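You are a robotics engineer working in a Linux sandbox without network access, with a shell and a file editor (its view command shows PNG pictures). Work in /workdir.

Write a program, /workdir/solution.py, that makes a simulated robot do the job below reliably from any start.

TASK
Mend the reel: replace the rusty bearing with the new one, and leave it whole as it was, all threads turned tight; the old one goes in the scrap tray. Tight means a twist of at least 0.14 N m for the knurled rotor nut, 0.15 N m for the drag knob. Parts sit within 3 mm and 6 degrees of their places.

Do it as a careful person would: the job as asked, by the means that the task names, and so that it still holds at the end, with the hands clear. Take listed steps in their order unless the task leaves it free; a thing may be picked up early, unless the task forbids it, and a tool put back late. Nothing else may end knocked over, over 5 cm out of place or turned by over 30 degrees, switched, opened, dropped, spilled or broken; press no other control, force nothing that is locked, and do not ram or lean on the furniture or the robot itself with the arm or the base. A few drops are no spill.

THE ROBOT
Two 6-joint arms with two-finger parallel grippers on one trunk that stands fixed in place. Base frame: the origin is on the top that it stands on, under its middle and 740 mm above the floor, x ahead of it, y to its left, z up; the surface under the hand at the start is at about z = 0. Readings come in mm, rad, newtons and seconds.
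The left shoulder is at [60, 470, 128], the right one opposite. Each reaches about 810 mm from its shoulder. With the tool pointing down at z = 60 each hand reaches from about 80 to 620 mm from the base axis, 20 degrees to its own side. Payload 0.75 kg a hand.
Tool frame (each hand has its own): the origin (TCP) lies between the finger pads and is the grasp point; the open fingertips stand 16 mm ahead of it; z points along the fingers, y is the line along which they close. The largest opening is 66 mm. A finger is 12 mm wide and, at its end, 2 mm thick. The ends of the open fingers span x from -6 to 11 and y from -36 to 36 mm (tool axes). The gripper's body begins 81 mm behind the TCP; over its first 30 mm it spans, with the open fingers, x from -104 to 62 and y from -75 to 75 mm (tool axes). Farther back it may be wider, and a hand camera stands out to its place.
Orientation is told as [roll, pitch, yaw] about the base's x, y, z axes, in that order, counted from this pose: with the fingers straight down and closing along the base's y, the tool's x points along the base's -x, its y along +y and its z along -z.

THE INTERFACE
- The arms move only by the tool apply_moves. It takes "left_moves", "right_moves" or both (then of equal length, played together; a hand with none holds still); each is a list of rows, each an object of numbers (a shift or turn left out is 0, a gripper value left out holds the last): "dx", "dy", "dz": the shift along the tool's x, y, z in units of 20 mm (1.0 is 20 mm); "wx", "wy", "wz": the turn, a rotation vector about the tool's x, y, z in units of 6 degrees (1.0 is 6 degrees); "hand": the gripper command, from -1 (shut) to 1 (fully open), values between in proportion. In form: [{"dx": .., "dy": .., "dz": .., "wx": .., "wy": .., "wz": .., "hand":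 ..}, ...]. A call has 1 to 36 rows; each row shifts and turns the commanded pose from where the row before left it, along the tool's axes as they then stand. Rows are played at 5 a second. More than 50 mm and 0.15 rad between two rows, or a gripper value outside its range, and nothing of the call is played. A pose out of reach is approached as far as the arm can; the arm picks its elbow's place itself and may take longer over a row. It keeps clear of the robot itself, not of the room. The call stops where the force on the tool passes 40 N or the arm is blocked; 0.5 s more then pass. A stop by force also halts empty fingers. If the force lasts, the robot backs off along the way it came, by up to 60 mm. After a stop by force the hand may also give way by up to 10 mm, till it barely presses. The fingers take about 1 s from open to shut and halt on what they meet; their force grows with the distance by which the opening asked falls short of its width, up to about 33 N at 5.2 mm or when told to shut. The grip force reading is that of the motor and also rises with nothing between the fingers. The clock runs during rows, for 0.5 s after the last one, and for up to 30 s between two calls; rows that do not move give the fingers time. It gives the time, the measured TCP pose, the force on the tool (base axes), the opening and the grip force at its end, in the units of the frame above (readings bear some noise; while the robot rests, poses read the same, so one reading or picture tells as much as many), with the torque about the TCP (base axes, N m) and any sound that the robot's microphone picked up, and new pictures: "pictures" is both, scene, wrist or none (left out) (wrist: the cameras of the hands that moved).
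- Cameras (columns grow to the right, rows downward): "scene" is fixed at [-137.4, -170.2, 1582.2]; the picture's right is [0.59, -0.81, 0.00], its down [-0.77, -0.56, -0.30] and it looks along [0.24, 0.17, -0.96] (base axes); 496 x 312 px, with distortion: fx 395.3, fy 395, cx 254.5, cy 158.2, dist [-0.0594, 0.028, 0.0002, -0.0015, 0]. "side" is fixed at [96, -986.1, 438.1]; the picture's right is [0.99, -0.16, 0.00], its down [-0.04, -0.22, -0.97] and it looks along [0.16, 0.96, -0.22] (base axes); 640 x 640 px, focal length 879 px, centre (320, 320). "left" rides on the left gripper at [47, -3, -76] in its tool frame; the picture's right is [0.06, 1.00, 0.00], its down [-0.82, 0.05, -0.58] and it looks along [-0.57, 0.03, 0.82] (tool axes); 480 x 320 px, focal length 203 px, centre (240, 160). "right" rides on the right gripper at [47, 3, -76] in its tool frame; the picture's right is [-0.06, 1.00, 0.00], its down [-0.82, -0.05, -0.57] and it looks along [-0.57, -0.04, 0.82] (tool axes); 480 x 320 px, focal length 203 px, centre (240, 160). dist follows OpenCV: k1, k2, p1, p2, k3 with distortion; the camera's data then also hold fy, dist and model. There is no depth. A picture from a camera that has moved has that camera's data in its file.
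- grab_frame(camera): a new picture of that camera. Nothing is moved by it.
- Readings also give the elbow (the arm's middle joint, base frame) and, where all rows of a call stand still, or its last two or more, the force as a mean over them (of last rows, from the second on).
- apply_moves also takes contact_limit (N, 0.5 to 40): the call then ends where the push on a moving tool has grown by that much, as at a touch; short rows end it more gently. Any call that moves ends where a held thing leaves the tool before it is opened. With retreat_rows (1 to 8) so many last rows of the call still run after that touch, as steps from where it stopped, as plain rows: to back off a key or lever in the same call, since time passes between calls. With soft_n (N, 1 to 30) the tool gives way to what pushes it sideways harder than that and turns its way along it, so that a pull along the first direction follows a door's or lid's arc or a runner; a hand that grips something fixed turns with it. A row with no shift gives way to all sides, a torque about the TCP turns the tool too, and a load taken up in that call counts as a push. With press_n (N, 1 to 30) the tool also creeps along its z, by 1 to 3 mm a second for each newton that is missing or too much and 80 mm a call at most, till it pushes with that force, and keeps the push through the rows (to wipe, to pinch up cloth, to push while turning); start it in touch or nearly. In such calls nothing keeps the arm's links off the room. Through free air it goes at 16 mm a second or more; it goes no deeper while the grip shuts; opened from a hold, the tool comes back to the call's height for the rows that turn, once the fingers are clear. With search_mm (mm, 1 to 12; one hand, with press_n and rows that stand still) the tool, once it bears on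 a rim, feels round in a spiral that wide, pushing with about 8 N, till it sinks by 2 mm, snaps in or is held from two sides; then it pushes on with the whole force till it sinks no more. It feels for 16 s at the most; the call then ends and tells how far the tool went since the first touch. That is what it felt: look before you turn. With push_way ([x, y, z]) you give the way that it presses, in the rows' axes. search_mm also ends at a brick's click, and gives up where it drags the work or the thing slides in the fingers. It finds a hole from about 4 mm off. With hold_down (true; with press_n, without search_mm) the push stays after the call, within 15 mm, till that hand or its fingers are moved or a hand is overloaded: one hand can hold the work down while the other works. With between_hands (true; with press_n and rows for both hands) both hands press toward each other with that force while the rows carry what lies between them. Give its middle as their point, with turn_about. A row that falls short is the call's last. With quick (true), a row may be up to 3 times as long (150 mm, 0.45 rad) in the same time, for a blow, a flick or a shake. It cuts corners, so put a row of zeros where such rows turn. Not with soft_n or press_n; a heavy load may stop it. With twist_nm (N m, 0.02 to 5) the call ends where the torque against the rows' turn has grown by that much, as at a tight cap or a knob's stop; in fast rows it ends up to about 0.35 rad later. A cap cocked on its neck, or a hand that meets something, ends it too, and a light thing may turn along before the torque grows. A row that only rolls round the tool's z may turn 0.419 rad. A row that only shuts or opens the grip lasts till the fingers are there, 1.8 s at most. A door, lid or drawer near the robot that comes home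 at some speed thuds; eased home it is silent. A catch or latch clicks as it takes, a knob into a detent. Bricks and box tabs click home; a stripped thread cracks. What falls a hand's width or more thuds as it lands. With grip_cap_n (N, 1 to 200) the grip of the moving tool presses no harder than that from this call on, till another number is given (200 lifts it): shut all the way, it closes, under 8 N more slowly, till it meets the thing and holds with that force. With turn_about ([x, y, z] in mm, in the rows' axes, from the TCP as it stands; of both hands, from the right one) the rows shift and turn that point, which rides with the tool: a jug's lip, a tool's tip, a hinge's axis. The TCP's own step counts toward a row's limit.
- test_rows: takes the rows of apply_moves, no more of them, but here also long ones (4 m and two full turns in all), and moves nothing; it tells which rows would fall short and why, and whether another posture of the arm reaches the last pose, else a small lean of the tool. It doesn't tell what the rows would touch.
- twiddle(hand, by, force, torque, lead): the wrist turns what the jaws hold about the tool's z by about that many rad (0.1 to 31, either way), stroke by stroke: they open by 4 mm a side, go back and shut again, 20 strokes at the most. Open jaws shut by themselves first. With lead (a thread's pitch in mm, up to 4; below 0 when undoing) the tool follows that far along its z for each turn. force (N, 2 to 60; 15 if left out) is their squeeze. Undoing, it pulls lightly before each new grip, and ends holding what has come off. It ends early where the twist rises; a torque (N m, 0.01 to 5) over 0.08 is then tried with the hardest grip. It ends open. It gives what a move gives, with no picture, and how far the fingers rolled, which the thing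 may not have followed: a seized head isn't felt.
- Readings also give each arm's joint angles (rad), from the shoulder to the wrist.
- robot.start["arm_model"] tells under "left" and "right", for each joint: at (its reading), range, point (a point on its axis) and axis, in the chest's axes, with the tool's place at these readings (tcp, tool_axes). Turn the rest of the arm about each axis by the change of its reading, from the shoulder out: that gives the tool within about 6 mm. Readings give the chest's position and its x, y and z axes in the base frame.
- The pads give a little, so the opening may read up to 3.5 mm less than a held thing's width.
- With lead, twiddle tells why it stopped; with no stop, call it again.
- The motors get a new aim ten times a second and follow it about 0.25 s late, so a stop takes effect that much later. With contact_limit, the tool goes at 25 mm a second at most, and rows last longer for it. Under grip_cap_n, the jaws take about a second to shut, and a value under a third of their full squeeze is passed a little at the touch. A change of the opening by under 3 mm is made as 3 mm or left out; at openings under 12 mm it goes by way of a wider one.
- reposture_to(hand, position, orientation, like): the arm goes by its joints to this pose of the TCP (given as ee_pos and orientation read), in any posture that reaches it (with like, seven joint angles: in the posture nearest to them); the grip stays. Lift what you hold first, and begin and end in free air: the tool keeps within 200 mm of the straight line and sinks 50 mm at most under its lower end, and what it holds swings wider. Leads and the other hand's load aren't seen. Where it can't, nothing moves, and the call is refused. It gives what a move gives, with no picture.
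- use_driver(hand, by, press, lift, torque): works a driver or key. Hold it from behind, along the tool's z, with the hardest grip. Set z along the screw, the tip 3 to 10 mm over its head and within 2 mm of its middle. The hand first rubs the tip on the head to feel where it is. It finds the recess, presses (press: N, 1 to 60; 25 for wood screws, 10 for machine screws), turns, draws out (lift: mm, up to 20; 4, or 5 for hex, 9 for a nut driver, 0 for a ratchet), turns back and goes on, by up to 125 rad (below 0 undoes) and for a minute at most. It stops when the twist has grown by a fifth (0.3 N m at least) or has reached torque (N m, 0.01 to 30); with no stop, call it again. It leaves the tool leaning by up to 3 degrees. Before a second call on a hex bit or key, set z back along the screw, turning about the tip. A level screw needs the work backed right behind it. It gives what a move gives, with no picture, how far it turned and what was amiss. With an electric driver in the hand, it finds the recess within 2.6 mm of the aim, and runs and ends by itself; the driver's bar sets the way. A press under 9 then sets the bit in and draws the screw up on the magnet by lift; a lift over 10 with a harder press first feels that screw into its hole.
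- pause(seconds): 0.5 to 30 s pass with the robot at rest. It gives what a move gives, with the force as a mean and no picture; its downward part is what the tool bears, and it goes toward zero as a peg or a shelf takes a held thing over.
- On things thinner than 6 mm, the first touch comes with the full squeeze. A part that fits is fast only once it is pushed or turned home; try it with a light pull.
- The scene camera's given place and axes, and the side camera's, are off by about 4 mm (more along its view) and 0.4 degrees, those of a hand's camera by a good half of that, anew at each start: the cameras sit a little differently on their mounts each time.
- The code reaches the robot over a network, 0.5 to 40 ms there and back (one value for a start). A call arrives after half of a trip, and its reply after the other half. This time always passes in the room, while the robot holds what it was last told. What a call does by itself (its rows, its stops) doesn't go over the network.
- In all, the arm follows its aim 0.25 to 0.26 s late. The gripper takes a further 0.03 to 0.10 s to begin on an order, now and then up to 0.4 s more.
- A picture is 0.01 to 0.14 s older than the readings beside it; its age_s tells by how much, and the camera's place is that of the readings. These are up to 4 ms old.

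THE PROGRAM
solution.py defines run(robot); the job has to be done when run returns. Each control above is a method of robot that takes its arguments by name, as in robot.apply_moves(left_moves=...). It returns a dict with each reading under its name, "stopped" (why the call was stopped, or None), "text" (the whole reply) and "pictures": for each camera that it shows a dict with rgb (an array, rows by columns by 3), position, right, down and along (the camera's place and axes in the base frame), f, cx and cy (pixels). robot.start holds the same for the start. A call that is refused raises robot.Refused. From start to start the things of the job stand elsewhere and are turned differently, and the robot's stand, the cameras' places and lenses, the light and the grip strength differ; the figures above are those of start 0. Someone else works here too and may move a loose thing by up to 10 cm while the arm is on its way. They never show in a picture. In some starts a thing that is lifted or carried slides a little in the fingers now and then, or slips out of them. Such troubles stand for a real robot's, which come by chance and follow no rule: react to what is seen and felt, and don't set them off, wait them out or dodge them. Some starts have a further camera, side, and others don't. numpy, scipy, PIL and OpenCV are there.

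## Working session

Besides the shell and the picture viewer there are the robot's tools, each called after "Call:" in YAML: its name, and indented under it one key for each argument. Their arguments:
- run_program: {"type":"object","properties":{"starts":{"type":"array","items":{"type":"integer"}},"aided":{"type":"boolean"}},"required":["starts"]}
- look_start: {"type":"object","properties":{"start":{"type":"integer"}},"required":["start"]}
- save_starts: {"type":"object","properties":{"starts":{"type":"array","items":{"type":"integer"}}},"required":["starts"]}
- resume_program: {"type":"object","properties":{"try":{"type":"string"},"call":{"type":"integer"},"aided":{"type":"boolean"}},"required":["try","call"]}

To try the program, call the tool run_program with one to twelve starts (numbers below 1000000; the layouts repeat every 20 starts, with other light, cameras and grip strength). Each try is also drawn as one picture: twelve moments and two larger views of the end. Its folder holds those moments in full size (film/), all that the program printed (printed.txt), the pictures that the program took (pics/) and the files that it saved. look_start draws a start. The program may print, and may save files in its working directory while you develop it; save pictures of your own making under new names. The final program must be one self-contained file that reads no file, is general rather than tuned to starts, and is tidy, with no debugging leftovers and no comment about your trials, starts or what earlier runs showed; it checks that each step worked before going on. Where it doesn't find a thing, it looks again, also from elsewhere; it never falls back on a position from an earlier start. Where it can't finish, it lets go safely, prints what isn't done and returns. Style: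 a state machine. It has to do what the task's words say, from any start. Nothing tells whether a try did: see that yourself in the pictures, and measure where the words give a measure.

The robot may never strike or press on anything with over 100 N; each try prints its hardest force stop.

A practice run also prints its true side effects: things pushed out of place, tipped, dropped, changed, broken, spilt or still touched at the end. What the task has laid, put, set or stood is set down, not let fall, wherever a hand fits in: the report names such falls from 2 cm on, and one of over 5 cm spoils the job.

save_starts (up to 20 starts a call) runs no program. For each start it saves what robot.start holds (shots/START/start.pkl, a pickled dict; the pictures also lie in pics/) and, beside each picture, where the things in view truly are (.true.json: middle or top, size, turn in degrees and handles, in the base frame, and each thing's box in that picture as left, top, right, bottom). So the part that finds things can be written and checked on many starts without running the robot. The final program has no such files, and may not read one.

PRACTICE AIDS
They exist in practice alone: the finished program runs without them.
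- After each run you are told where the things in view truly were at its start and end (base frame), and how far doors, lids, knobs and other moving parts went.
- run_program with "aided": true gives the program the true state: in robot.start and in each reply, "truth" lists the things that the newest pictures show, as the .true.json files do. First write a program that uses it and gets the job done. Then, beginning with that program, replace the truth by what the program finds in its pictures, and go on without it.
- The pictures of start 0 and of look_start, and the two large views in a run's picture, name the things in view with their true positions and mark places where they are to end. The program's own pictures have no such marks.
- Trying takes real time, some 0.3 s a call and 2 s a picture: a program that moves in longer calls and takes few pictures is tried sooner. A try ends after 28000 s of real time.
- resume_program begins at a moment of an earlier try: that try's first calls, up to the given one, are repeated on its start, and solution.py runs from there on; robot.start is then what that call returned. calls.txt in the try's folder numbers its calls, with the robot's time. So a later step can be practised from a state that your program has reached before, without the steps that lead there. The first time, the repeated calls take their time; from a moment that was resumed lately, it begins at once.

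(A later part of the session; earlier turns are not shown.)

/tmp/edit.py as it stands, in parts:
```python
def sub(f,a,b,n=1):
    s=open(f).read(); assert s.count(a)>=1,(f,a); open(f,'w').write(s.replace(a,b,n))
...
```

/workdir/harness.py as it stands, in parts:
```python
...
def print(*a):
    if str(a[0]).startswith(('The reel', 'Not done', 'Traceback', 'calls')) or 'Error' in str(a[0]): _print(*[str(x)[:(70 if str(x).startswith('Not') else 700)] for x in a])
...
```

Call:
run_program:
  starts: [40,41,42,43,45,46,47,48,49,53,54,56]
  aided: true

```text
start 40: the program ran to its end; ended at 624 s after 399 calls; force stops 0; side effects: none; picture: runs/025_start40/film.png
truly, at the start (base frame, mm): new bearing middle [173.0, -117.0, 8.0], turned -44.0 degrees; reel rotor middle [300.0, 84.0, 120.0], turned -90.0 degrees; loaded spool middle [300.0, 100.0, 149.0], turned -90.0 degrees; drag pack middle [300.0, 100.0, 178.0], turned -90.0 degrees; drag knob middle [300.0, 100.0, 198.0], turned -90.0 degrees; scrap tray inside top [369.0, -74.0, 4.0], turned 19.0 degrees; leaflet middle [543.0, 396.0, 133.0], turned -79.0 degrees
truly, at the end (base frame, mm): new bearing middle [173.0, -117.0, 8.0], turned -44.0 degrees; reel rotor middle [287.0, 333.0, 28.0], turned -6.0 degrees; loaded spool middle [386.0, 227.0, 23.0], turned -90.0 degrees; drag pack middle [179.0, 102.0, 6.0], turned 135.0 degrees; knurled rotor nut middle [180.0, 165.0, 18.0], turned 59.0 degrees; drag knob middle [327.0, 188.0, 14.0], turned 60.0 degrees; rusty bearing middle [300.0, 100.0, 103.0], turned -90.0 degrees; scrap tray inside top [369.0, -74.0, 4.0], turned 19.0 degrees; leaflet middle [543.0, 396.0, 133.0], turned -79.0 degrees; scrap tray middle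 [369.0, -74.0, 15.0], turned 19.0 degrees
Not done: the rusty bearing is not in the tray; the new bearing is not
calls 399 t 624.2

start 41: the program ran to its end; ended at 400 s after 247 calls; force stops 0; side effects: none; picture: runs/025_start41/film.png
truly, at the start (base frame, mm): new bearing middle [157.0, -1.0, 8.0], turned 50.0 degrees; reel rotor middle [200.0, 84.0, 120.0], turned -90.0 degrees; loaded spool middle [200.0, 100.0, 149.0], turned -90.0 degrees; drag pack middle [200.0, 100.0, 178.0], turned -90.0 degrees; drag knob middle [200.0, 100.0, 198.0], turned -90.0 degrees; scrap tray inside top [270.0, -110.0, 4.0], turned -69.0 degrees; leaflet middle [369.0, 416.0, 133.0], turned -74.0 degrees; scrap tray middle [270.0, -110.0, 15.0], turned -69.0 degrees
truly, at the end (base frame, mm): new bearing middle [160.0, -3.0, 8.0], turned 51.0 degrees; reel rotor middle [200.0, 84.0, 120.0], turned -90.0 degrees; loaded spool middle [200.0, 100.0, 149.0], turned -90.0 degrees; drag pack middle [200.0, 100.0, 178.0], turned -90.0 degrees; drag knob middle [214.0, 234.0, 13.0], turned -175.0 degrees; scrap tray inside top [270.0, -110.0, 4.0], turned -69.0 degrees; leaflet middle [369.0, 416.0, 133.0], turned -74.0 degrees
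Not done: the rusty bearing is not in the tray; the new bearing is not
calls 247 t 400.1

start 42: the program ran to its end; ended at 413 s after 285 calls; force stops 0; side effects: none; picture: runs/025_start42/film.png
truly, at the start (base frame, mm): new bearing middle [269.0, -193.0, 8.0], turned -108.0 degrees; reel rotor middle [250.0, 134.0, 120.0], turned -90.0 degrees; loaded spool middle [250.0, 150.0, 149.0], turned -90.0 degrees; drag pack middle [250.0, 150.0, 178.0], turned -90.0 degrees; drag knob middle [250.0, 150.0, 198.0], turned -90.0 degrees; scrap tray inside top [139.0, 27.0, 4.0], turned -152.0 degrees; leaflet middle [468.0, 448.0, 133.0], turned -77.0 degrees; scrap tray middle [139.0, 27.0, 15.0], turned -152.0 degrees
truly, at the end (base frame, mm): 
Not done: the rusty bearing is not in the tray; the new bearing is not
calls 285 t 412.6

start 43: the program ran to its end; ended at 576 s after 347 calls; force stops 0; side effects: none; picture: runs/025_start43/film.png
truly, at the start (base frame, mm): new bearing middle [92.0, -132.0, 8.0], turned -61.0 degrees; reel rotor middle [200.0, 84.0, 120.0], turned -90.0 degrees; loaded spool middle [200.0, 100.0, 149.0], turned -90.0 degrees; drag pack middle [200.0, 100.0, 178.0], turned -90.0 degrees; drag knob middle [200.0, 100.0, 198.0], turned -90.0 degrees; scrap tray inside top [222.0, -185.0, 4.0], turned -90.0 degrees; leaflet middle [464.0, 304.0, 133.0], turned -85.0 degrees; scrap tray middle [222.0, -185.0, 15.0], turned -90.0 degrees
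truly, at the end (base frame, mm): new bearing middle [91.0, -132.0, 8.0], turned -61.0 degrees; reel rotor middle [200.0, 84.0, 120.0], turned -90.0 degrees; loaded spool middle [200.0, 100.0, 149.0], turned -90.0 degrees; drag pack middle [200.0, 100.0, 178.0], turned -90.0 degrees; knurled rotor nut middle [200.0, 100.0, 137.0], turned -90.0 degrees; drag knob middle [207.0, 233.0, 13.0], turned -39.0 degrees; scrap tray inside top [222.0, -185.0, 4.0], turned -90.0 degrees; leaflet middle [464.0, 304.0, 133.0], turned -85.0 degrees; scrap tray middle [222.0, -185.0, 15.0], turned -90.0 degrees
Not done: the rusty bearing is not in the tray; the new bearing is not
calls 347 t 575.8

start 45: the program ran to its end; ended at 597 s after 323 calls; force stops 0; side effects: none; picture: runs/025_start45/film.png
truly, at the start (base frame, mm): new bearing middle [123.0, -35.0, 8.0], turned 79.0 degrees; reel rotor middle [250.0, 84.0, 120.0], turned -90.0 degrees; loaded spool middle [250.0, 100.0, 149.0], turned -90.0 degrees; drag pack middle [250.0, 100.0, 178.0], turned -90.0 degrees; drag knob middle [250.0, 100.0, 198.0], turned -90.0 degrees; scrap tray inside top [293.0, -237.0, 4.0], turned 4.0 degrees; scrap tray middle [293.0, -237.0, 15.0], turned 4.0 degrees; leaflet middle [415.0, 388.0, 133.0], turned -111.0 degrees
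truly, at the end (base frame, mm): new bearing middle [123.0, -35.0, 8.0], turned 79.0 degrees; reel rotor middle [251.0, 85.0, 120.0], turned -88.0 degrees; loaded spool middle [256.0, 195.0, 23.0], turned 154.0 degrees; drag pack middle [131.0, 176.0, 6.0], turned -75.0 degrees; knurled rotor nut middle [250.0, 100.0, 137.0], turned -90.0 degrees; drag knob middle [132.0, 98.0, 14.0], turned -76.0 degrees; scrap tray inside top [293.0, -237.0, 4.0], turned 4.0 degrees; leaflet middle [418.0, 393.0, 133.0], turned -111.0 degrees; scrap tray middle [293.0, -237.0, 15.0], turned 4.0 degrees
Not done: the rusty bearing is not in the tray; the new bearing is not
calls 323 t 596.9

start 46: the program ran to its end; ended at 656 s after 405 calls; force stops 0; side effects: none; picture: runs/025_start46/film.png
truly, at the start (base frame, mm): new bearing middle [271.0, 23.0, 8.0], turned -140.0 degrees; reel rotor middle [250.0, 134.0, 120.0], turned -90.0 degrees; loaded spool middle [250.0, 150.0, 149.0], turned -90.0 degrees; drag pack middle [250.0, 150.0, 178.0], turned -90.0 degrees; drag knob middle [250.0, 150.0, 198.0], turned -90.0 degrees; scrap tray inside top [221.0, -127.0, 4.0], turned 7.0 degrees; leaflet middle [509.0, 440.0, 133.0], turned -99.0 degrees
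truly, at the end (base frame, mm): new bearing middle [271.0, 23.0, 8.0], turned -140.0 degrees; reel rotor middle [81.0, -190.0, 36.0], turned -160.0 degrees; loaded spool middle [129.0, 178.0, 23.0], turned 120.0 degrees; drag pack middle [303.0, 256.0, 6.0], turned -60.0 degrees; knurled rotor nut middle [239.0, 273.0, 18.0], turned 91.0 degrees; drag knob middle [142.0, 99.0, 14.0], turned -69.0 degrees; rusty bearing middle [250.0, 150.0, 103.0], turned -90.0 degrees; scrap tray inside top [221.0, -127.0, 4.0], turned 7.0 degrees; leaflet middle [509.0, 440.0, 133.0], turned -99.0 degrees; scrap tray middle [221.0, -127.0, 15.0], turned 7.0 degrees
Not done: the rusty bearing is not in the tray; the new bearing is not
calls 405 t 655.7

start 47: the program ran to its end; ended at 477 s after 247 calls; force stops 0; side effects: none; picture: runs/025_start47/film.png
truly, at the start (base frame, mm): new bearing middle [212.0, -61.0, 8.0], turned 147.0 degrees; reel rotor middle [200.0, 34.0, 120.0], turned -90.0 degrees; loaded spool middle [200.0, 50.0, 149.0], turned -90.0 degrees; drag pack middle [200.0, 50.0, 178.0], turned -90.0 degrees; drag knob middle [200.0, 50.0, 198.0], turned -90.0 degrees; scrap tray inside top [162.0, -180.0, 4.0], turned -29.0 degrees; scrap tray middle [162.0, -180.0, 15.0], turned -29.0 degrees; leaflet middle [508.0, 264.0, 133.0], turned -95.0 degrees
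truly, at the end (base frame, mm): new bearing middle [216.0, -60.0, 8.0], turned 148.0 degrees; reel rotor middle [200.0, 34.0, 120.0], turned -90.0 degrees; loaded spool middle [202.0, -86.0, 34.0], turned -132.0 degrees; drag pack middle [275.0, 151.0, 6.0], turned -30.0 degrees; knurled rotor nut middle [200.0, 50.0, 137.0], turned -90.0 degrees; drag knob middle [196.0, 168.0, 14.0], turned 114.0 degrees; scrap tray inside top [162.0, -180.0, 4.0], turned -29.0 degrees; leaflet middle [508.0, 264.0, 133.0], turned -95.0 degrees
Not done: the rusty bearing is not in the tray; the new bearing is not
calls 247 t 476.9

start 48: the program ran to its end; ended at 1193 s after 822 calls; force stops 0; side effects: none; picture: runs/025_start48/film.png
truly, at the start (base frame, mm): new bearing middle [168.0, -3.0, 8.0], turned 152.0 degrees; reel rotor middle [300.0, 84.0, 120.0], turned -90.0 degrees; loaded spool middle [300.0, 100.0, 149.0], turned -90.0 degrees; drag pack middle [300.0, 100.0, 178.0], turned -90.0 degrees; drag knob middle [300.0, 100.0, 198.0], turned -90.0 degrees; scrap tray inside top [206.0, -155.0, 4.0], turned -63.0 degrees; leaflet middle [544.0, 457.0, 133.0], turned -98.0 degrees
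truly, at the end (base frame, mm): new bearing middle [168.0, -3.0, 8.0], turned 152.0 degrees; reel rotor middle [300.0, 84.0, 120.0], turned -89.0 degrees; loaded spool middle [389.0, 218.0, 23.0], turned -105.0 degrees; drag pack middle [154.0, 79.0, 6.0], turned 167.0 degrees; knurled rotor nut middle [167.0, 222.0, 13.0], turned 58.0 degrees; drag knob middle [310.0, 217.0, 14.0], turned 91.0 degrees; scrap tray inside top [206.0, -155.0, 4.0], turned -63.0 degrees; leaflet middle [544.0, 457.0, 133.0], turned -98.0 degrees; scrap tray middle [206.0, -155.0, 15.0], turned -63.0 degrees
Not done: the rusty bearing is not in the tray; the new bearing is not
calls 822 t 1193.1

start 49: the program ran to its end; ended at 973 s after 708 calls; force stops 0; side effects: none; picture: runs/025_start49/film.png
truly, at the start (base frame, mm): new bearing middle [182.0, -80.0, 8.0], turned -145.0 degrees; reel rotor middle [300.0, 84.0, 120.0], turned -90.0 degrees; loaded spool middle [300.0, 100.0, 149.0], turned -90.0 degrees; drag pack middle [300.0, 100.0, 178.0], turned -90.0 degrees; drag knob middle [300.0, 100.0, 198.0], turned -90.0 degrees; scrap tray inside top [342.0, -91.0, 4.0], turned 178.0 degrees
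truly, at the end (base frame, mm): new bearing middle [182.0, -80.0, 8.0], turned -145.0 degrees; reel rotor middle [300.0, 84.0, 120.0], turned -90.0 degrees; loaded spool middle [385.0, 226.0, 23.0], turned -90.0 degrees; drag pack middle [305.0, 210.0, 6.0], turned -47.0 degrees; knurled rotor nut middle [147.0, 183.0, 13.0], turned 57.0 degrees; drag knob middle [177.0, 99.0, 14.0], turned -87.0 degrees; scrap tray inside top [342.0, -91.0, 4.0], turned 178.0 degrees; leaflet middle [557.0, 456.0, 133.0], turned -98.0 degrees
Not done: the rusty bearing is not in the tray; the new bearing is not
calls 708 t 973.4

start 53: the program ran to its end; ended at 685 s after 410 calls; force stops 0; side effects: none; picture: runs/025_start53/film.png
truly, at the start (base frame, mm): new bearing middle [290.0, -113.0, 8.0], turned -60.0 degrees; reel rotor middle [300.0, 34.0, 120.0], turned -90.0 degrees; loaded spool middle [300.0, 50.0, 149.0], turned -90.0 degrees; drag pack middle [300.0, 50.0, 178.0], turned -90.0 degrees; drag knob middle [300.0, 50.0, 198.0], turned -90.0 degrees; scrap tray inside top [160.0, -13.0, 4.0], turned 48.0 degrees; leaflet middle [523.0, 418.0, 133.0], turned -102.0 degrees
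truly, at the end (base frame, mm): new bearing middle [290.0, -113.0, 8.0], turned -60.0 degrees; reel rotor middle [300.0, 34.0, 120.0], turned -90.0 degrees; loaded spool middle [162.0, 129.0, 23.0], turned -90.0 degrees; drag pack middle [273.0, 176.0, 6.0], turned -45.0 degrees; knurled rotor nut middle [255.0, 27.0, 19.0], turned 62.0 degrees; drag knob middle [353.0, 161.0, 14.0], turned 144.0 degrees; scrap tray inside top [159.0, -14.0, 4.0], turned 48.0 degrees; leaflet middle [523.0, 418.0, 133.0], turned -102.0 degrees
Not done: the rusty bearing is not in the tray; the new bearing is not
calls 410 t 685.3

start 54: the program ran to its end; ended at 1295 s after 891 calls; force stops 1, the hardest at 55 N; side effects: none; picture: runs/025_start54/film.png
truly, at the start (base frame, mm): new bearing middle [320.0, 48.0, 8.0], turned 175.0 degrees; reel rotor middle [250.0, 134.0, 120.0], turned -90.0 degrees; loaded spool middle [250.0, 150.0, 149.0], turned -90.0 degrees; drag pack middle [250.0, 150.0, 178.0], turned -90.0 degrees; drag knob middle [250.0, 150.0, 198.0], turned -90.0 degrees; scrap tray inside top [192.0, -126.0, 4.0], turned 70.0 degrees; leaflet middle [506.0, 398.0, 133.0], turned -82.0 degrees
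truly, at the end (base frame, mm): new bearing middle [320.0, 48.0, 8.0], turned 175.0 degrees; reel rotor middle [250.0, 134.0, 120.0], turned -90.0 degrees; loaded spool middle [250.0, 150.0, 149.0], turned -90.0 degrees; drag pack middle [249.0, 150.0, 178.0], turned -90.0 degrees; drag knob middle [130.0, 173.0, 14.0], turned -84.0 degrees; scrap tray inside top [192.0, -126.0, 4.0], turned 70.0 degrees; leaflet middle [506.0, 398.0, 133.0], turned -82.0 degrees; scrap tray middle [192.0, -126.0, 15.0], turned 70.0 degrees
Not done: the rusty bearing is not in the tray; the new bearing is not
calls 891 t 1295.0

start 56: the program ran to its end; ended at 655 s after 404 calls; force stops 0; side effects: none; picture: runs/025_start56/film.png
truly, at the start (base frame, mm): new bearing middle [196.0, 23.0, 8.0], turned 100.0 degrees; reel rotor middle [250.0, 34.0, 120.0], turned -90.0 degrees; loaded spool middle [250.0, 50.0, 149.0], turned -90.0 degrees; drag pack middle [250.0, 50.0, 178.0], turned -90.0 degrees; drag knob middle [250.0, 50.0, 198.0], turned -90.0 degrees; scrap tray inside top [333.0, -106.0, 4.0], turned 37.0 degrees; leaflet middle [508.0, 271.0, 133.0], turned -73.0 degrees; scrap tray middle [333.0, -106.0, 15.0], turned 37.0 degrees
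truly, at the end (base frame, mm): new bearing middle [196.0, 23.0, 8.0], turned 100.0 degrees; reel rotor middle [250.0, 35.0, 120.0], turned -91.0 degrees; loaded spool middle [254.0, 144.0, 23.0], turned 160.0 degrees; drag pack middle [318.0, 166.0, 6.0], turned -90.0 degrees; knurled rotor nut middle [250.0, 50.0, 137.0], turned -90.0 degrees; drag knob middle [268.0, 237.0, 14.0], turned 135.0 degrees; scrap tray inside top [333.0, -106.0, 4.0], turned 37.0 degrees; leaflet middle [508.0, 271.0, 133.0], turned -73.0 degrees; scrap tray middle [333.0, -106.0, 15.0], turned 37.0 degrees
Not done: the rusty bearing is not in the tray; the new bearing is not
calls 404 t 654.5
```

```bash
cd /workdir; cat > sl.py <<'E'
"""summary of drop loops"""
import sys,re,glob
for d in sorted(glob.glob('/workdir/runs/%s*/detail.txt'%sys.argv[1])):
    print('\n==',d.split('/')[-2],end=' '); on=False; last=None; seen={}; first=True
    for l in open(d):
        if l.startswith('DROP'):
            w=l.split(None,2)
            if first: print(w[2].split('[')[0],end='')
            first=False; on=True; last=None; print('\n  #%s z%s:'%(w[1],re.findall(r'[-\d.]+',w[2].split('[')[1])[2].split('.')[0]),end='')
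        elif not on: continue
        elif l.startswith('#'):
            n=l.split()[2]; c={'search':'s','inspect':'i','pick_up':'P','put_down':'D','make_room':'M','miss':'m','withdraw':'W','reach_round':'R','unscrew':'U','lift_off':'L','nudge':'N'}.get(n,''); print(c,end='')
        elif l.startswith('FOUND'):
            t=re.sub(r"[ ]+"," ",re.sub(r"[{}':,]|centre|yaw|\.\d|tilt|\.","",l.strip()[5:])); t=re.sub(r'(drag|rusty|rotor|nut|spool|knob|pack|bearing) ','',t); print(' <'+t.strip()+'>',end='')
        elif l.startswith('REGAINED'): print(' OK',end='')
        elif l.startswith('  changes'): print(' {'+re.sub(r'array|[()\s.]+(?=[^\d])|\.\]','',l[9:])[:70]+'}',end='')
        elif 'TROUBLE' in l and 'injected' not in l:
            m=l.split('TROUBLE')[1].split('|')[0].split('; the comm')[0].split('(the read')[0]; seen[m]=seen.get(m,0)+1
            print(' !'+l.split()[0]+m if seen[m]<2 else '!',end='')
        elif 'Error' in l or 'File' in l: print('\n'+l)
E
python sl.py 025 | cut -c1-420
```

```text
== 025_start40 rotor 
  #277 z155:mssi <[248 -19 30] 0 true [246 -26 30] -92 0 n 290>P OK
  #307 z211:msi <[245 323 31] 0 true [258 341 30] 32 0 n 317>P OK
  #334 z110:msss {[[335, 172], 0.85,[288, 312], 0.73,[262, 345], 0.66,[440, 218], 0.36,[}ssssssssssssssss <at last [287 333 28] -6 61 n 396>W
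== 025_start41 drag knob 
  #84 z191:msisissi <[ 94 -17 14] 128 true [95 -19 13] 45 128 n 104>PDmsi <[211 229 15] 128 true [214 228 13] 178 128 n 137>PDmsi <[211 232 15] 128 true [214 232 13] -177 128 n 174>PDmsi <[211 231 14] 128 true [214 231 13] 170 128 n 209>PDmsi <[210 233 15] 128 true [214 234 13] -175 128 n 244> <at last [214 234 13] -175 128 n 244>W
== 025_start42 spool 
  #155 z176:msss {[[-45, 340], 0.66,[-85, 348], 0.47,[-70, 308], 0.22,[-45, 380], 0.16,[}si <[-79 343 24] 180 true [250 150 233] -90 0 n 153>P !#194 the fingers do not get round the spool P!P!P!P!P!P!P! <at last [250 150 233] -90 0 n 153>W
== 025_start43 drag knob 
  #79 z106:msi <[ 116 -125 20] 84 true [112 -131 21] 130 84 n 86>PDP OK
  #144 z211:msisisss {[[118,-5], 1.59,[ 78, 595], 0.24,[322, 132], 0.16,[118, 605], 0.16,[20}si <[111 -11 13] 128 true [108 -17 13] -29 128 n 176>PDmsi <[209 237 14 ] 128 true [205 232 13] -31 128 n 210>PDmsi <[210 230 13] 128 true [206 224 13] -37 128 n 243>PDmsi <[209 241 13] 128 true [205 235 13] -34 128 n 276>PDmsi <[204 230 12] 128 true [200 223 13] -32 128 n 309>PDmsi <[211 239 14] 128 true [207 233 13] -39 128
== 025_start45 spool 
  #151 z169:msssis {[[108, 188], 0.63,[ 68, 195], 0.32,[105, 148], 0.26,[388, 125], 0.18,[}si <[ 74 175 27 ] 90 true [72 182 29] 87 90 n 185>PDP OK
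  #242 z212:msss {[[252, 185], 0.32,[298, 175], 0.29,[378, 122], 0.2,[490, 625], 0.14,[4}sissssisisssssssssss <at last [256 195 23] 154 0 n 320>W
== 025_start46 rotor 
  #296 z167:mssi <[194 50 30 ] 0 true [185 42 30] -104 0 n 309>P OK
  #329 z198:msssis {[[ 122,-190], 1.14,[ 120,-230], 0.5,[ 88,-170], 0.5,[172, 155], 0.47,[}sissssssssssssss <at last [81 -190 36] -160 118 n 402>W
== 025_start47 spool 
  #157 z126:mssissisis {[[240,-85], 0.59,[200,-82], 0.39,[ 205,-122], 0.32,[360, 82], 0.15,[16}ssssssssssssssisiss <at last [202 -86 34] -132 151 n 244>W
== 025_start48 rotor nut 
  #233 z212:msisssi <[111 -29 13] 90 true [113 -31 14] -54 90 n 252>PDP !#282 the left arm was stopped in row 26 (left hand): the arm was blocked (hand on something outside)P OK
  #300 z110:mssi <[108 145 14] 84 true [110 144 14] -71 90 n 313>PDmsi <[176 243 12] 87 true [177 242 14] -68 90 n 346>PDP OK
  #395 z191:mssi <[173 84 18] 0 true [175 83 18] -137 0 n 409>P OK
  #425 z213:msi <[248 -31 17] 180 true [174 83 57] -137 1 n 423>PDmsi <[141 231 14] 83 true [142 229 13] -87 82 n 470>PDP OK
  #518 z212:msss {[[150, 80], 1.87,[-42, 288], 1.04,[440, 225], 0.37,[418, 130], 0.31,[3}ssi <[-49 282 12] 88 true [-48 280 14] 78 90 n 547>PDP OK
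  #598 z211:msss {[[150, 80], 1.87,[152, 288], 0.88,[440, 225], 0.37,[418, 130], 0.31,[3}sissi <[146 282 13] 89 true [147 280 14] 51 90 n 629>PDmssi <[168 223 13] 83 true [170 221 13] 49 83 n 666>PDmssi <[169 222 14] 82 true [171 219 13] 53 83 n 701>PDmsississi <[167 224 13] 82 true [168 221 13] 58 83 n 750>PDmsi <[172 219 13] 89 true [173 217 14] 59 90 n 783>PDmssi <[166 224 13] 82 true [167 222 13] 58 83 n 819> <at
== 025_start49 rotor nut 
  #237 z108:msssi <[153 69 12] 89 true [151 61 14] 169 90 n 254>PDmsi <[139 223 12] 90 true [137 215 14] 165 90 n 287>PDP OK
  #334 z102:mssissi <[149 198 13] 88 true [146 190 14] 176 90 n 355>PDP OK
  #403 z128:mssi <[149 224 8] 96 true [147 218 14] 173 90 n 417>P !#425 the fingers do not get round the rotor nut PDP OK
  #486 z213:mssissi <[163 168 13] 89 true [160 160 14] 60 90 n 505>PDmssi <[149 194 13] 89 true [146 186 14] 59 90 n 545>PDmssi <[145 196 13] 83 true [143 187 13] 57 83 n 586>PDmsi <[154 193 13] 84 true [152 185 13] 55 83 n 621>PDmsissi <[148 194 14 ] 89 true [145 186 14] 60 90 n 665>PDmssi <[150 192 13] 83 true [147 183 13] 57 83 n 705> <at last [147 183 13] 57 83 n 705>W
== 025_start53 rotor nut 
  #231 z211:msi <[317 189 18] 180 true [314 195 18] -127 180 n 241>PDmsi <[190 254 16] 90 true [187 259 14] -90 90 n 276>PDP OK
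  #324 z212:msss {[[215, 678], 0.57,[260, 622], 0.5,[195, 642], 0.43,[195, 600], 0.42,[2}sssssisisssssssssiss <at last [255 27 19] 62 58 n 407>W
== 025_start54 drag knob 
  #86 z201:msssi <[ 5 198 14] 128 true [5 202 13] -81 128 n 104>PDmsi <[100 111 14] 0 true [98 115 14] 171 0 n 140>P OK
  #159 z212:msisisss {[[-100, 255], 1.76,[260, 555], 0.19,[122, 678], 0.18,[-135, 285], 0.17}si <[-101 256 15] 128 true [-104 261 13] -113 128 n 191>PDmsi <[102 109 14] 0 true [101 113 14] -170 0 n 226>P OK
  #246 z177:msi <[321 301 15] 180 true [323 305 14] -68 180 n 256>PDmsi <[ 91 151 15] 128 true [89 156 13] -137 128 n 292>PDmsi <[100 123 14] 0 true [97 127 14] -145 0 n 323>P OK
  #351 z213:msi <[264 271 14] 128 true [264 275 13] -74 128 n 361>PDmsi <[ 87 148 14] 128 true [85 152 13] -156 128 n 399>PDmsi <[108 113 14] 0 true [106 117 14] -141 0 n 439>P OK
  #463 z179:msi <[193 316 14] 128 true [193 319 13] 156 128 n 473>P !#485 the fingers do not get round the drag knob P!PDmsi <[133 126 14] 128 true [131 130 13] 93 128 n 544>PD !#571 the left arm was stopped in row 1 (left hand): the held thing left the toolmssi <[83 77 14] 0 true [80 81 14] -139 0 n 581>P OK
  #601 z210:msisisssi <[379 346 15] 128 true [381 348 13] -8 128 n 627>PDmsi <[263 324 14] 0 true [263 326 14] -2 0 n 665>P OK
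  #685 z212:msi <[204 37 15] 180 true [265 326 56] -2 0 n 683>PDmsi <[247 314 19] 90 true [246 317 20] 90 90 n 728>PDP OK
  #780 z214:msi <[406 222 13] 0 true [406 226 14] 65 0 n 791>P OK
  #817 z215:m <on shaft [250 146 190 ]>RU !#843 the left arm was stopped in row 8 (left hand): the force on the tool passed its limit at 55 N  <on shaft [250 146 190 ]>RUL OK <at last [249 148 225] 65 0 n 873>WD
== 025_start56 spool 
  #152 z213:msss {[[-140, 400], 0.9,[-170, 372], 0.37,[-170, 428], 0.32,[272, 158], 0.18}si <[-167 401 27] 90 true [-159 396 28] -82 90 n 180>P !#192 the fingers do not get round the spool PDmsi <[ 82 157 22 ] 91 true [89 155 29] -88 90 n 238>PDP!P OK
  #317 z213:mssisiss {[[258, 240], 0.94,[285, 152], 0.77,[238, 140], 0.17,[288, 582], 0.11,[}ssisssssssisissssissss <at last [254 144 23] 160 0 n 401>W
```

```bash
cd /workdir; sh(){ awk -v a=$2 -v b=$3 '{if(match($0,/#[0-9]+/)){n=substr($0,RSTART+1,RLENGTH-1)+0}} n>=a&&n<=b' runs/$1/detail.txt | grep -v "resting\|align\|evidence" | cut -c1-170; }; sh 025_start48 666 698; echo; sh 025_start49 545 580; echo; sh 025_start41 137 172; echo; sh 025_start54 104 137
```

```text
FOUND rotor nut [168.8 223.8  13.4] tilt 83 true {'centre': [170.0, 221.0, 13.0], 'yaw': 49.0, 'tilt': 83, 'n': 666}
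#666 t=989 pick_up rotor nut
  grasp left [178.9 215.8  25.7] [-38.3   0. ] gap 12.7
  #669 sight rotor nut sup 0.84 n 87 [-0.  -0.  -0.9] [-0.1 -0.3  0.5] at [154.7 234.8  10.3] tilt 83
  #671 sight rotor nut sup 0.80 n 87 [ 0.1 -0.   0.1] [0.4 0.5 0.1] at [154.8 234.8  10.5] tilt 83
  #678 creep False | st [-119.4  114.9   24.6] [-38.1   0.2] F [0.  0.3 1.5] Tz -0.04 w 43.0 0.1
  #681 check_hold rotor nut sup 0.75 n 76 [-0.1  0.3 -0.4] [-0.8 -1.1 -0. ] held [30.8  0.2 14.4] 82.2
#681 t=1006 deliver rotor nut
#681 t=1006 put_down rotor nut
  spot [148.6 234.9   0. ]
  #683 check_hold rotor nut sup 0.80 n 77 [-0.  -0.1  0.2] [0.9 1.5 0. ] held [30.6  0.1 14.3] 83.9
  #691 creep True foot [-147.   132.     5.7] | st [-135.1  124.9   36.5] [-30.5  40.8] F [ 1.   2.7 12.5] Tz 0.04 w 26.2 32.1
#694 t=1021 miss rotor nut
#695 t=1022 search rotor nut
#698 t=1028 search rotor nut
#698 t=1028 inspect rotor nut

FOUND rotor nut [149.1 194.1  13.7] tilt 89 true {'centre': [146.0, 186.0, 14.0], 'yaw': 59.0, 'tilt': 90, 'n': 545}
#545 t=779 pick_up rotor nut
  grasp left [157.8 189.   25.4] [-30.3  15. ] gap 40.2
  #548 sight rotor nut sup 0.84 n 108 [ 0.3 -0.1 -0.8] [ 0.6  1.2 -1.2] at [133.9 203.1  12.5] tilt 90
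  #550 sight rotor nut sup 0.79 n 121 [0.2 0.1 0.7] [ 0.3 -0.2 -0.3] at [134.1 203.2  13.2] tilt 90
  #560 creep False | st [-144.2   81.6   24.3] [-31.6  14.6] F [-0.6  1.4  2.6] Tz 0.02 w 43.0 0.1
  #564 check_hold rotor nut sup 0.79 n 95 [-0.   0.  -0.5] [-0.8 -1.4  0. ] held [30.7  0.   3.9] 103.4
#564 t=799 deliver rotor nut
#564 t=799 put_down rotor nut
  spot [132.8 203.2   0. ]
  #566 check_hold rotor nut sup 0.81 n 96 [-0.2  0.   0.6] [ 0.9  1.7 -0. ] held [30.4 -0.1  3.4] 105.3
  #576 creep True foot [-168.6   94.9    0.3] | st [-150.4   84.5   22.5] [-30.4  40.3] F [ 1.2  2.6 18.1] Tz 0.12 w 26.2 33.0
#579 t=814 miss rotor nut
#580 t=815 search rotor nut

FOUND drag knob [211.  229.   15.4] tilt 128 true {'centre': [214.0, 228.0, 13.0], 'yaw': 178.0, 'tilt': 128, 'n': 137}
#137 t=244 pick_up drag knob
  grasp left [211.1 237.5  30.8] [89.3  0. ] gap 27.6
  #140 sight drag knob sup 0.79 n 71 [ 0.1 -1.5  0.2] [-0.2 -0.6 -1.1] at [211.2 238.5  24.2] tilt 128
  #142 sight drag knob sup 0.88 n 70 [ 0.1  1.  -1.6] [ 0.1  0.  -0.2] at [211.3 239.5  22.7] tilt 128
  #154 creep False | st [ 14.2 137.3  29.1] [88.8  0. ] F [ 1.2 -0.7  2.8] Tz 0.0 w 54.8 0.0
  #157 check_hold drag knob sup 0.98 n 51 [ 0.2  0.7 -1.4] [ 0.3  0.2 -0. ] held [-2.2 -0.2  7.7] -128.3
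#157 t=268 deliver drag knob
#157 t=268 put_down drag knob
  spot [212.1 266.7   0. ]
  #159 check_hold drag knob sup 0.98 n 51 [-0.  0. -0.] [-0.   0.1 -0.1] held [-2.3 -0.1  7.7] -128.3
  #167 creep True foot [ 17.4 163.9  18.9] | st [ 17.1 167.2  26.2] [ 89.7 -40.8] F [-3.3  3.4 19. ] Tz -0.07 w 38.9 32.6
#170 t=283 miss drag knob
#171 t=284 search drag knob
#171 t=284 inspect drag knob

FOUND drag knob [  5.9 198.2  14.9] tilt 128 true {'centre': [5.0, 202.0, 13.0], 'yaw': -81.0, 'tilt': 128, 'n': 104}
#104 t=190 pick_up drag knob
  grasp left [  6.7 198.3  29.6] [ 8.7 40. ] gap 76.7
  #107 sight drag knob sup 0.92 n 61 [ 0.3 -0.5  0.1] [ 0.  -0.6 -0.1] at [ 17.1 199.3  23.7] tilt 129
  #109 sight drag knob sup 0.80 n 65 [ 1.4  0.5 -0.7] [-0.8  0.1 -0.9] at [ 18.5 199.9  23. ] tilt 128
  #120 creep False | st [-242.9   52.6   28.3] [ 8.3 39.8] F [ 0.6 -1.4  1.7] Tz 0.06 w 54.9 0.0
  #124 check_hold drag knob sup 0.91 n 42 [-2.4 -0.4 -0.5] [-0.4  2.5 -0. ] held [-2.1 -0.1  9.9] -85.9
#124 t=212 deliver drag knob
#124 t=212 put_down drag knob
  spot [101.  123.8   0. ]
  #126 check_hold drag knob sup 0.77 n 36 [ 0.2 -0.2 -1.2] [-1.2 -0.7  0. ] held [-3.1  0.  10.7] -87.3
  #133 creep True foot [-149.6  -23.5   15.3] | st [-147.4  -27.3   25.5] [-59.6 -40. ] F [ 1.9 -3.2 14.6] Tz -0.02 w 38.9 31.9
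#136 t=230 miss drag knob
#137 t=231 search drag knob
#137 t=231 inspect drag knob
```

```bash
cd /workdir; cat > sh.sh <<'E'
#!/bin/bash
awk -v a=$2 -v b=$3 '{if(match($0,/#[0-9]+/)){n=substr($0,RSTART+1,RLENGTH-1)+0}} n>=a&&n<=b' runs/$1/detail.txt | grep -v "${4:-resting\|align\|evidence}" | cut -c1-150
E
chmod +x sh.sh; ./sh.sh 025_start45 242 320 "resting\|align\|search" | head -30; echo;  ./sh.sh 025_start56 317 400 "resting\|align\|search" | head -30; ls runs/025_start45/o | tail -28 | tr '\n' ' ';  ls runs/025_start56/o | tail -28 | tr '\n' ' '
```

```text
  #242 STOP  ['heard: thud']
DROP 242 spool [253.4 102.  212.8]
#242 t=387 recover spool
#245 t=391 miss spool
  #248 sight spool sup 0.44 n 35 [-0.8  0.3 -5.3] [ 0.4 -1.  -0. ] at [251.8  93.3 120.7] tilt 1
  #248 sight spool sup 0.49 n 33 [-4.1  0.4 -3.1] [-0.4 -1.3 -0. ] at [248.4  93.4 154.9] tilt 1
  evidence 2.1 [259.  188.4  23.4] far 257
  scan {}
  changes [(array([252., 185.]), 0.32), (array([298., 175.]), 0.29), (array([378., 122.]), 0.2), (array([490., 625.]), 0.14), (array([418., 122.]), 0.
  evidence 4.1 [258.8 189.   24.5] far 251
#265 t=440 inspect spool
  evidence 3.1 [258.9 188.4  23.2] far 194
  evidence 5.1 [259.3 188.9  24.1] far 215
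  evidence 2.2 [251.5 181.2  26.1] far 323
  evidence 7.7 [259.5 187.6  23.7] far 352
  evidence 8.5 [259.3 187.7  23.4] far 353
#280 t=482 inspect spool
  evidence 2.5 [258.8 188.3  23.1] far 193
#283 t=491 inspect spool
  evidence 4.0 [258.9 188.4  23.2] far 194
  evidence 6.9 [259.1 188.8  23.5] far 214
  evidence 1.6 [320.1 139.3  33.4] far 271
  evidence 6.0 [258.6 188.4  23. ] far 265
  evidence 4.8 [258.6 188.5  23.1] far 265
  evidence 5.1 [259.4 188.9  23.4] far 252
  evidence 5.7 [259.3 188.9  23.3] far 252
  evidence 2.2 [263.8 183.5  36.8] far 314
  evidence 3.2 [258.5 188.3  23.3] far 343
FOUND at last spool {'centre': [256.0, 195.0, 23.0], 'yaw': 154.0, 'tilt': 0, 'n': 320}
#320 t=590 withdraw spool

  #317 STOP  ['heard: thud']
DROP 317 spool [226.4 126.5 213.3]
#317 t=461 recover spool
#320 t=465 miss spool
  #328 sight spool sup 0.44 n 31 [-0.8  0.4  6.1] [-0.3 -0.2 -0. ] at [238.7  54.9 132.1] tilt 0
  #328 sight spool sup 0.40 n 26 [-2.4  0.6 -7.7] [-0.2 -0.7 -0. ] at [237.1  55.2 150.3] tilt 1
  evidence 8.1 [243.3 148.6  24. ] far 246
  evidence 1.5 [329.7 -49.   34.2] far 314
  evidence 7.6 [243.3 148.5  24. ] far 246
#332 t=483 inspect spool
  evidence 2.1 [243.5 149.2  23.2] far 185
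#335 t=489 inspect spool
  evidence 2.0 [243.6 149.1  22.9] far 185
  evidence 2.4 [302.3  98.2  33.7] far 276
  evidence 5.6 [243.9 148.7  22.9] far 270
  evidence 6.1 [243.7 148.7  23.2] far 269
  scan {}
  changes [(array([258., 240.]), 0.94), (array([285., 152.]), 0.77), (array([238., 140.]), 0.17), (array([288., 582.]), 0.11), (array([318., 210.]), 0
  evidence 2.8 [298.3 153.1  26.4] far 217
  evidence 3.7 [243.3 148.9  23.3] far 261
#353 t=525 inspect spool
  evidence 3.3 [243.5 149.3  23.7] far 257
  evidence 1.6 [318.8 -53.5  36.6] far 347
  evidence 3.4 [243.5 149.3  23.6] far 257
  evidence 3.4 [242.8 148.8  23.2] far 252
  evidence 9.2 [243.5 148.8  24. ] far 251
  evidence 3.2 [243.3 148.9  23.1] far 290
  evidence 3.0 [298.8 -85.5  33.8] far 286
  evidence 1.8 [375.1 -76.5  26.8] far 268
  evidence 4.3 [373.4 -49.3  27.3] far 254
0207.jpg 0220.jpg 0223.jpg 0225.jpg 0240.jpg 0248.jpg 0249.jpg 0252.jpg 0255.jpg 0265.jpg 0268.jpg 0271.jpg 0274.jpg 0277.jpg 0280.jpg 0283.jpg 0286.jpg 0289.jpg 0292.jpg 0295.jpg 0298.jpg 0302.jpg 0305.jpg 0308.jpg 0311.jpg 0314.jpg 0317.jpg 0320.jpg 0286.jpg 0299.jpg 0301.jpg 0315.jpg 0328.jpg 0329.jpg 0332.jpg 0335.jpg 0338.jpg 0341.jpg 0350.jpg 0353.jpg 0356.jpg 0359.jpg 0362.jpg 0365.jpg 0368.jpg 0371.jpg 0374.jpg 0377.jpg 0380.jpg 0383.jpg 0386.jpg 0389.jpg 0392.jpg 0395.jpg 0398.jpg 0401.jpg 
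```

```bash
cd /workdir; cat > mo.py <<'E'
import sys,cv2,numpy as np
fs=[]
for a in sys.argv[1:]:
    if '_' in a: run=a
    else: fs.append(f'runs/{run}/o/{int(a):04d}.jpg')
ims=[cv2.resize(cv2.imread(f),(600,400),interpolation=cv2.INTER_AREA) for f in fs]
k=3 if len(ims)>4 else 2
while len(ims)%k: ims.append(0*ims[0])
cv2.imwrite('v/a.jpg',np.vstack([np.hstack(ims[i:i+k]) for i in range(0,len(ims),k)]))
E
python mo.py 025_start45 268 283 025_start56 335 338
```

```text
(no output)
```

View /workdir/v/a.jpg

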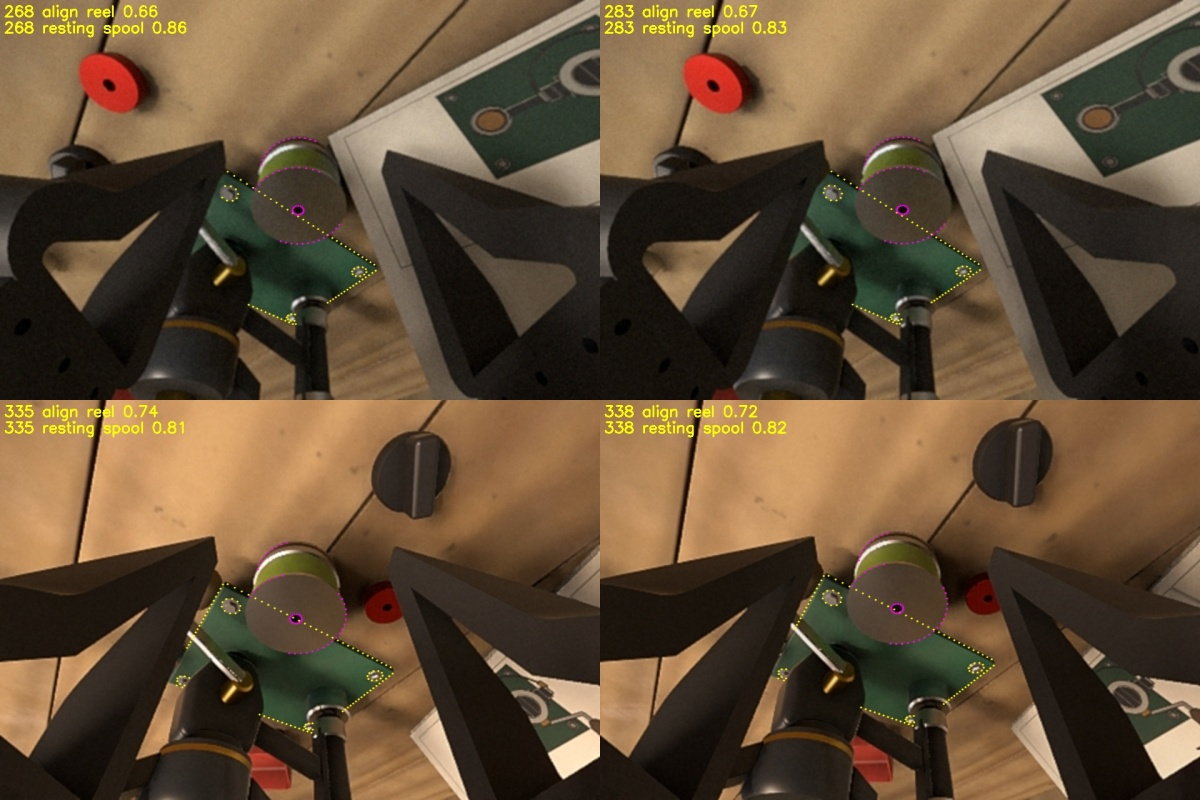

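```bash
cd /workdir; ./sh.sh 025_start42 182 208;  ./sh.sh 025_start49 417 440 | head -14;  ./sh.sh 025_start54 473 500; ./sh.sh 025_start56 180 208; ls runs/025_start42/o | tail -22 | tr '\n' ' '
```

```text
FOUND spool [-79.  343.5  24.7] tilt 180 true {'centre': [250.0, 150.0, 233.0], 'yaw': -90.0, 'tilt': 0, 'n': 153}
#183 t=293 pick_up spool
  grasp left [-83.8 343.4  25. ] [ 0.5 40. ] gap 15.0
  #186 sight spool sup 0.72 n 69 [-2.9 -0.4  1.4] [ 0.3 -1.   0. ] at [-82.  343.2  49.1] tilt 179
  #188 sight spool sup 0.68 n 67 [-0.3 -0.2 -0.8] [ 0.3 -1.   0. ] at [-82.3 343.   48.3] tilt 178
  #194 creep True | st [-339.8  200.8   56.5] [ 0.3 40. ] F [-0.5 -2.1  2.4] Tz 0.1 w 65.9 0.0
  #194 TROUBLE the fingers do not get round the spool | st [-339.8  200.8   56.5] [ 0.3 40. ] F [-0.5 -2.1  2.4] Tz 0.1 w 65.9 0.0
#194 t=304 recover spool
#196 t=306 pick_up spool
  grasp left [-72.9 338.5  21.8] [-29.4 -40. ] gap 16.7
  #199 sight spool sup 0.61 n 59 [2.8 0.2 0.9] [-0.2  0.1 -0. ] at [-79.5 343.2  49.1] tilt 178
  #201 sight spool sup 0.61 n 59 [0.4 0.  0. ] [-0.1  0.1 -0. ] at [-79.  343.2  49.2] tilt 178
  #203 creep True | st [-323.2  199.6   85.3] [-29.  -40.7] F [ 0.4 -1.9 -2. ] Tz 0.04 w 65.9 0.0
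  #203 TROUBLE the fingers do not get round the spool | st [-323.2  199.6   85.3] [-29.  -40.7] F [ 0.4 -1.9 -2. ] Tz 0.04 w 65.9 0.0
#203 t=316 recover spool
#205 t=317 pick_up spool
  grasp left [-75.4 334.1  22.7] [-74.4 -40. ] gap 46.0
  #208 sight spool sup 0.76 n 73 [ 0.1  0.3 -0.4] [-0.1  0.   0. ] at [-78.9 343.5  48.7] tilt 178
FOUND rotor nut [149.6 224.    8.7] tilt 96 true {'centre': [147.0, 218.0, 14.0], 'yaw': 173.0, 'tilt': 90, 'n': 417}
#417 t=617 pick_up rotor nut
  grasp left [151.7 242.3  15.3] [ 83.4 -33. ] gap 17.7
  #420 sight rotor nut sup 0.82 n 80 [-0.   2.2  1.9] [6.9 0.1 0.3] at [147.5 208.4  12.3] tilt 89
  #422 sight rotor nut sup 0.89 n 110 [ 0.1 -0.1  0.7] [-1.   0.1  0.2] at [147.6 208.3  13.1] tilt 90
  #425 creep True | st [-149.8  136.5   50.5] [ 84.2 -33.5] F [0.9 0.4 2.8] Tz -0.08 w 43.0 0.0
  #425 TROUBLE the fingers do not get round the rotor nut | st [-149.8  136.5   50.5] [ 84.2 -33.5] F [0.9 0.4 2.8] Tz -0.08 w 43.0 0.0
#425 t=630 recover rotor nut
#427 t=633 pick_up rotor nut
  grasp left [151.  239.6  24. ] [-96.1  33. ] gap 51.9
  #430 sight rotor nut sup 0.82 n 115 [-0.3  0.2 -0.6] [ 1.2 -1.9 -0.9] at [147.4 208.5  12.4] tilt 88
  #432 sight rotor nut sup 0.81 n 113 [-0.2  0.5  0.9] [-0.3  0.5 -0.1] at [147.2 209.   13.4] tilt 89
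FOUND drag knob [193.  316.1  14.2] tilt 128 true {'centre': [193.0, 319.0, 13.0], 'yaw': 156.0, 'tilt': 128, 'n': 473}
#473 t=716 pick_up drag knob
  grasp left [194.6 319.6  25. ] [ 65.6 -40. ] gap 31.2
  #476 sight drag knob sup 0.90 n 79 [-1.1 -0.4 -0.6] [-0.8 -1.2  1.4] at [187.4 305.7  22.3] tilt 128
  #478 sight drag knob sup 0.90 n 82 [ 0.1  0.3 -0.5] [ 0.2 -0.   0.1] at [187.5 306.   21.8] tilt 128
  #485 creep True | st [-58.5 173.8  43. ] [ 66. -40.] F [ 0.5 -1.2  2.7] Tz -0.07 w 54.9 0.1
  #485 TROUBLE the fingers do not get round the drag knob | st [-58.5 173.8  43. ] [ 66. -40.] F [ 0.5 -1.2  2.7] Tz -0.07 w 54.9 0.1
#485 t=731 recover drag knob
#487 t=734 pick_up drag knob
  grasp left [191.7 315.3  27.8] [-114.   40.] gap 35.8
  #490 sight drag knob sup 0.97 n 35 [1.1 2.1 1.8] [ 1.1  0.5 -0.7] at [188.6 308.1  23.6] tilt 127
  #492 sight drag knob sup 0.84 n 67 [-0.5 -0.9 -1.8] [ 0.2 -1.3  1.1] at [188.1 307.2  21.8] tilt 127
  #500 creep True | st [-61.3 169.9  42.2] [-114.4   39.8] F [-1.2 -0.1  2.8] Tz -0.03 w 54.9 0.0
  #500 TROUBLE the fingers do not get round the drag knob | st [-61.3 169.9  42.2] [-114.4   39.8] F [-1.2 -0.1  2.8] Tz -0.03 w 54.9 0.0
#500 t=750 recover drag knob
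FOUND spool [-167.4  401.8   27.7] tilt 90 true {'centre': [-159.0, 396.0, 28.0], 'yaw': -82.0, 'tilt': 90, 'n': 180}
#180 t=286 pick_up spool
  grasp left [-163.2  402.4   37.6] [-172.  -15.] gap 10.8
  #183 sight spool sup 0.80 n 78 [-2.2 -1.7 -4.6] [-0.9  1.4 -0. ] at [-192.4  396.8   23.1] tilt 92
  #185 sight spool sup 0.79 n 78 [ 0.2  0.5 -0.5] [-0.6 -0.8 -0.7] at [-192.2  397.3   22.7] tilt 91
  #192 creep True | st [-409.1  344.8   91.3] [-79.4  -1.3] F [0.9 0.8 1.5] Tz -0.03 w 66.0 0.0
  #192 TROUBLE the fingers do not get round the spool | st [-409.1  344.8   91.3] [-79.4  -1.3] F [0.9 0.8 1.5] Tz -0.03 w 66.0 0.0
#192 t=299 recover spool
#194 t=300 pick_up spool
  grasp left [-167.9  400.4   29.8] [-172.7  -33. ] gap 11.7
  #197 sight spool sup 0.78 n 76 [ 3.4  2.  -2.7] [1.3 0.4 0.3] at [-188.9  399.3   19.9] tilt 91
  #199 sight spool sup 0.73 n 71 [ 0.5 -0.8  0.4] [-0.3 -1.5 -0.2] at [-188.3  398.5   20.3] tilt 90
0162.jpg 0165.jpg 0168.jpg 0177.jpg 0180.jpg 0183.jpg 0186.jpg 0188.jpg 0199.jpg 0201.jpg 0208.jpg 0210.jpg 0222.jpg 0224.jpg 0231.jpg 0233.jpg 0240.jpg 0242.jpg 0254.jpg 0256.jpg 0270.jpg 0272.jpg 
```

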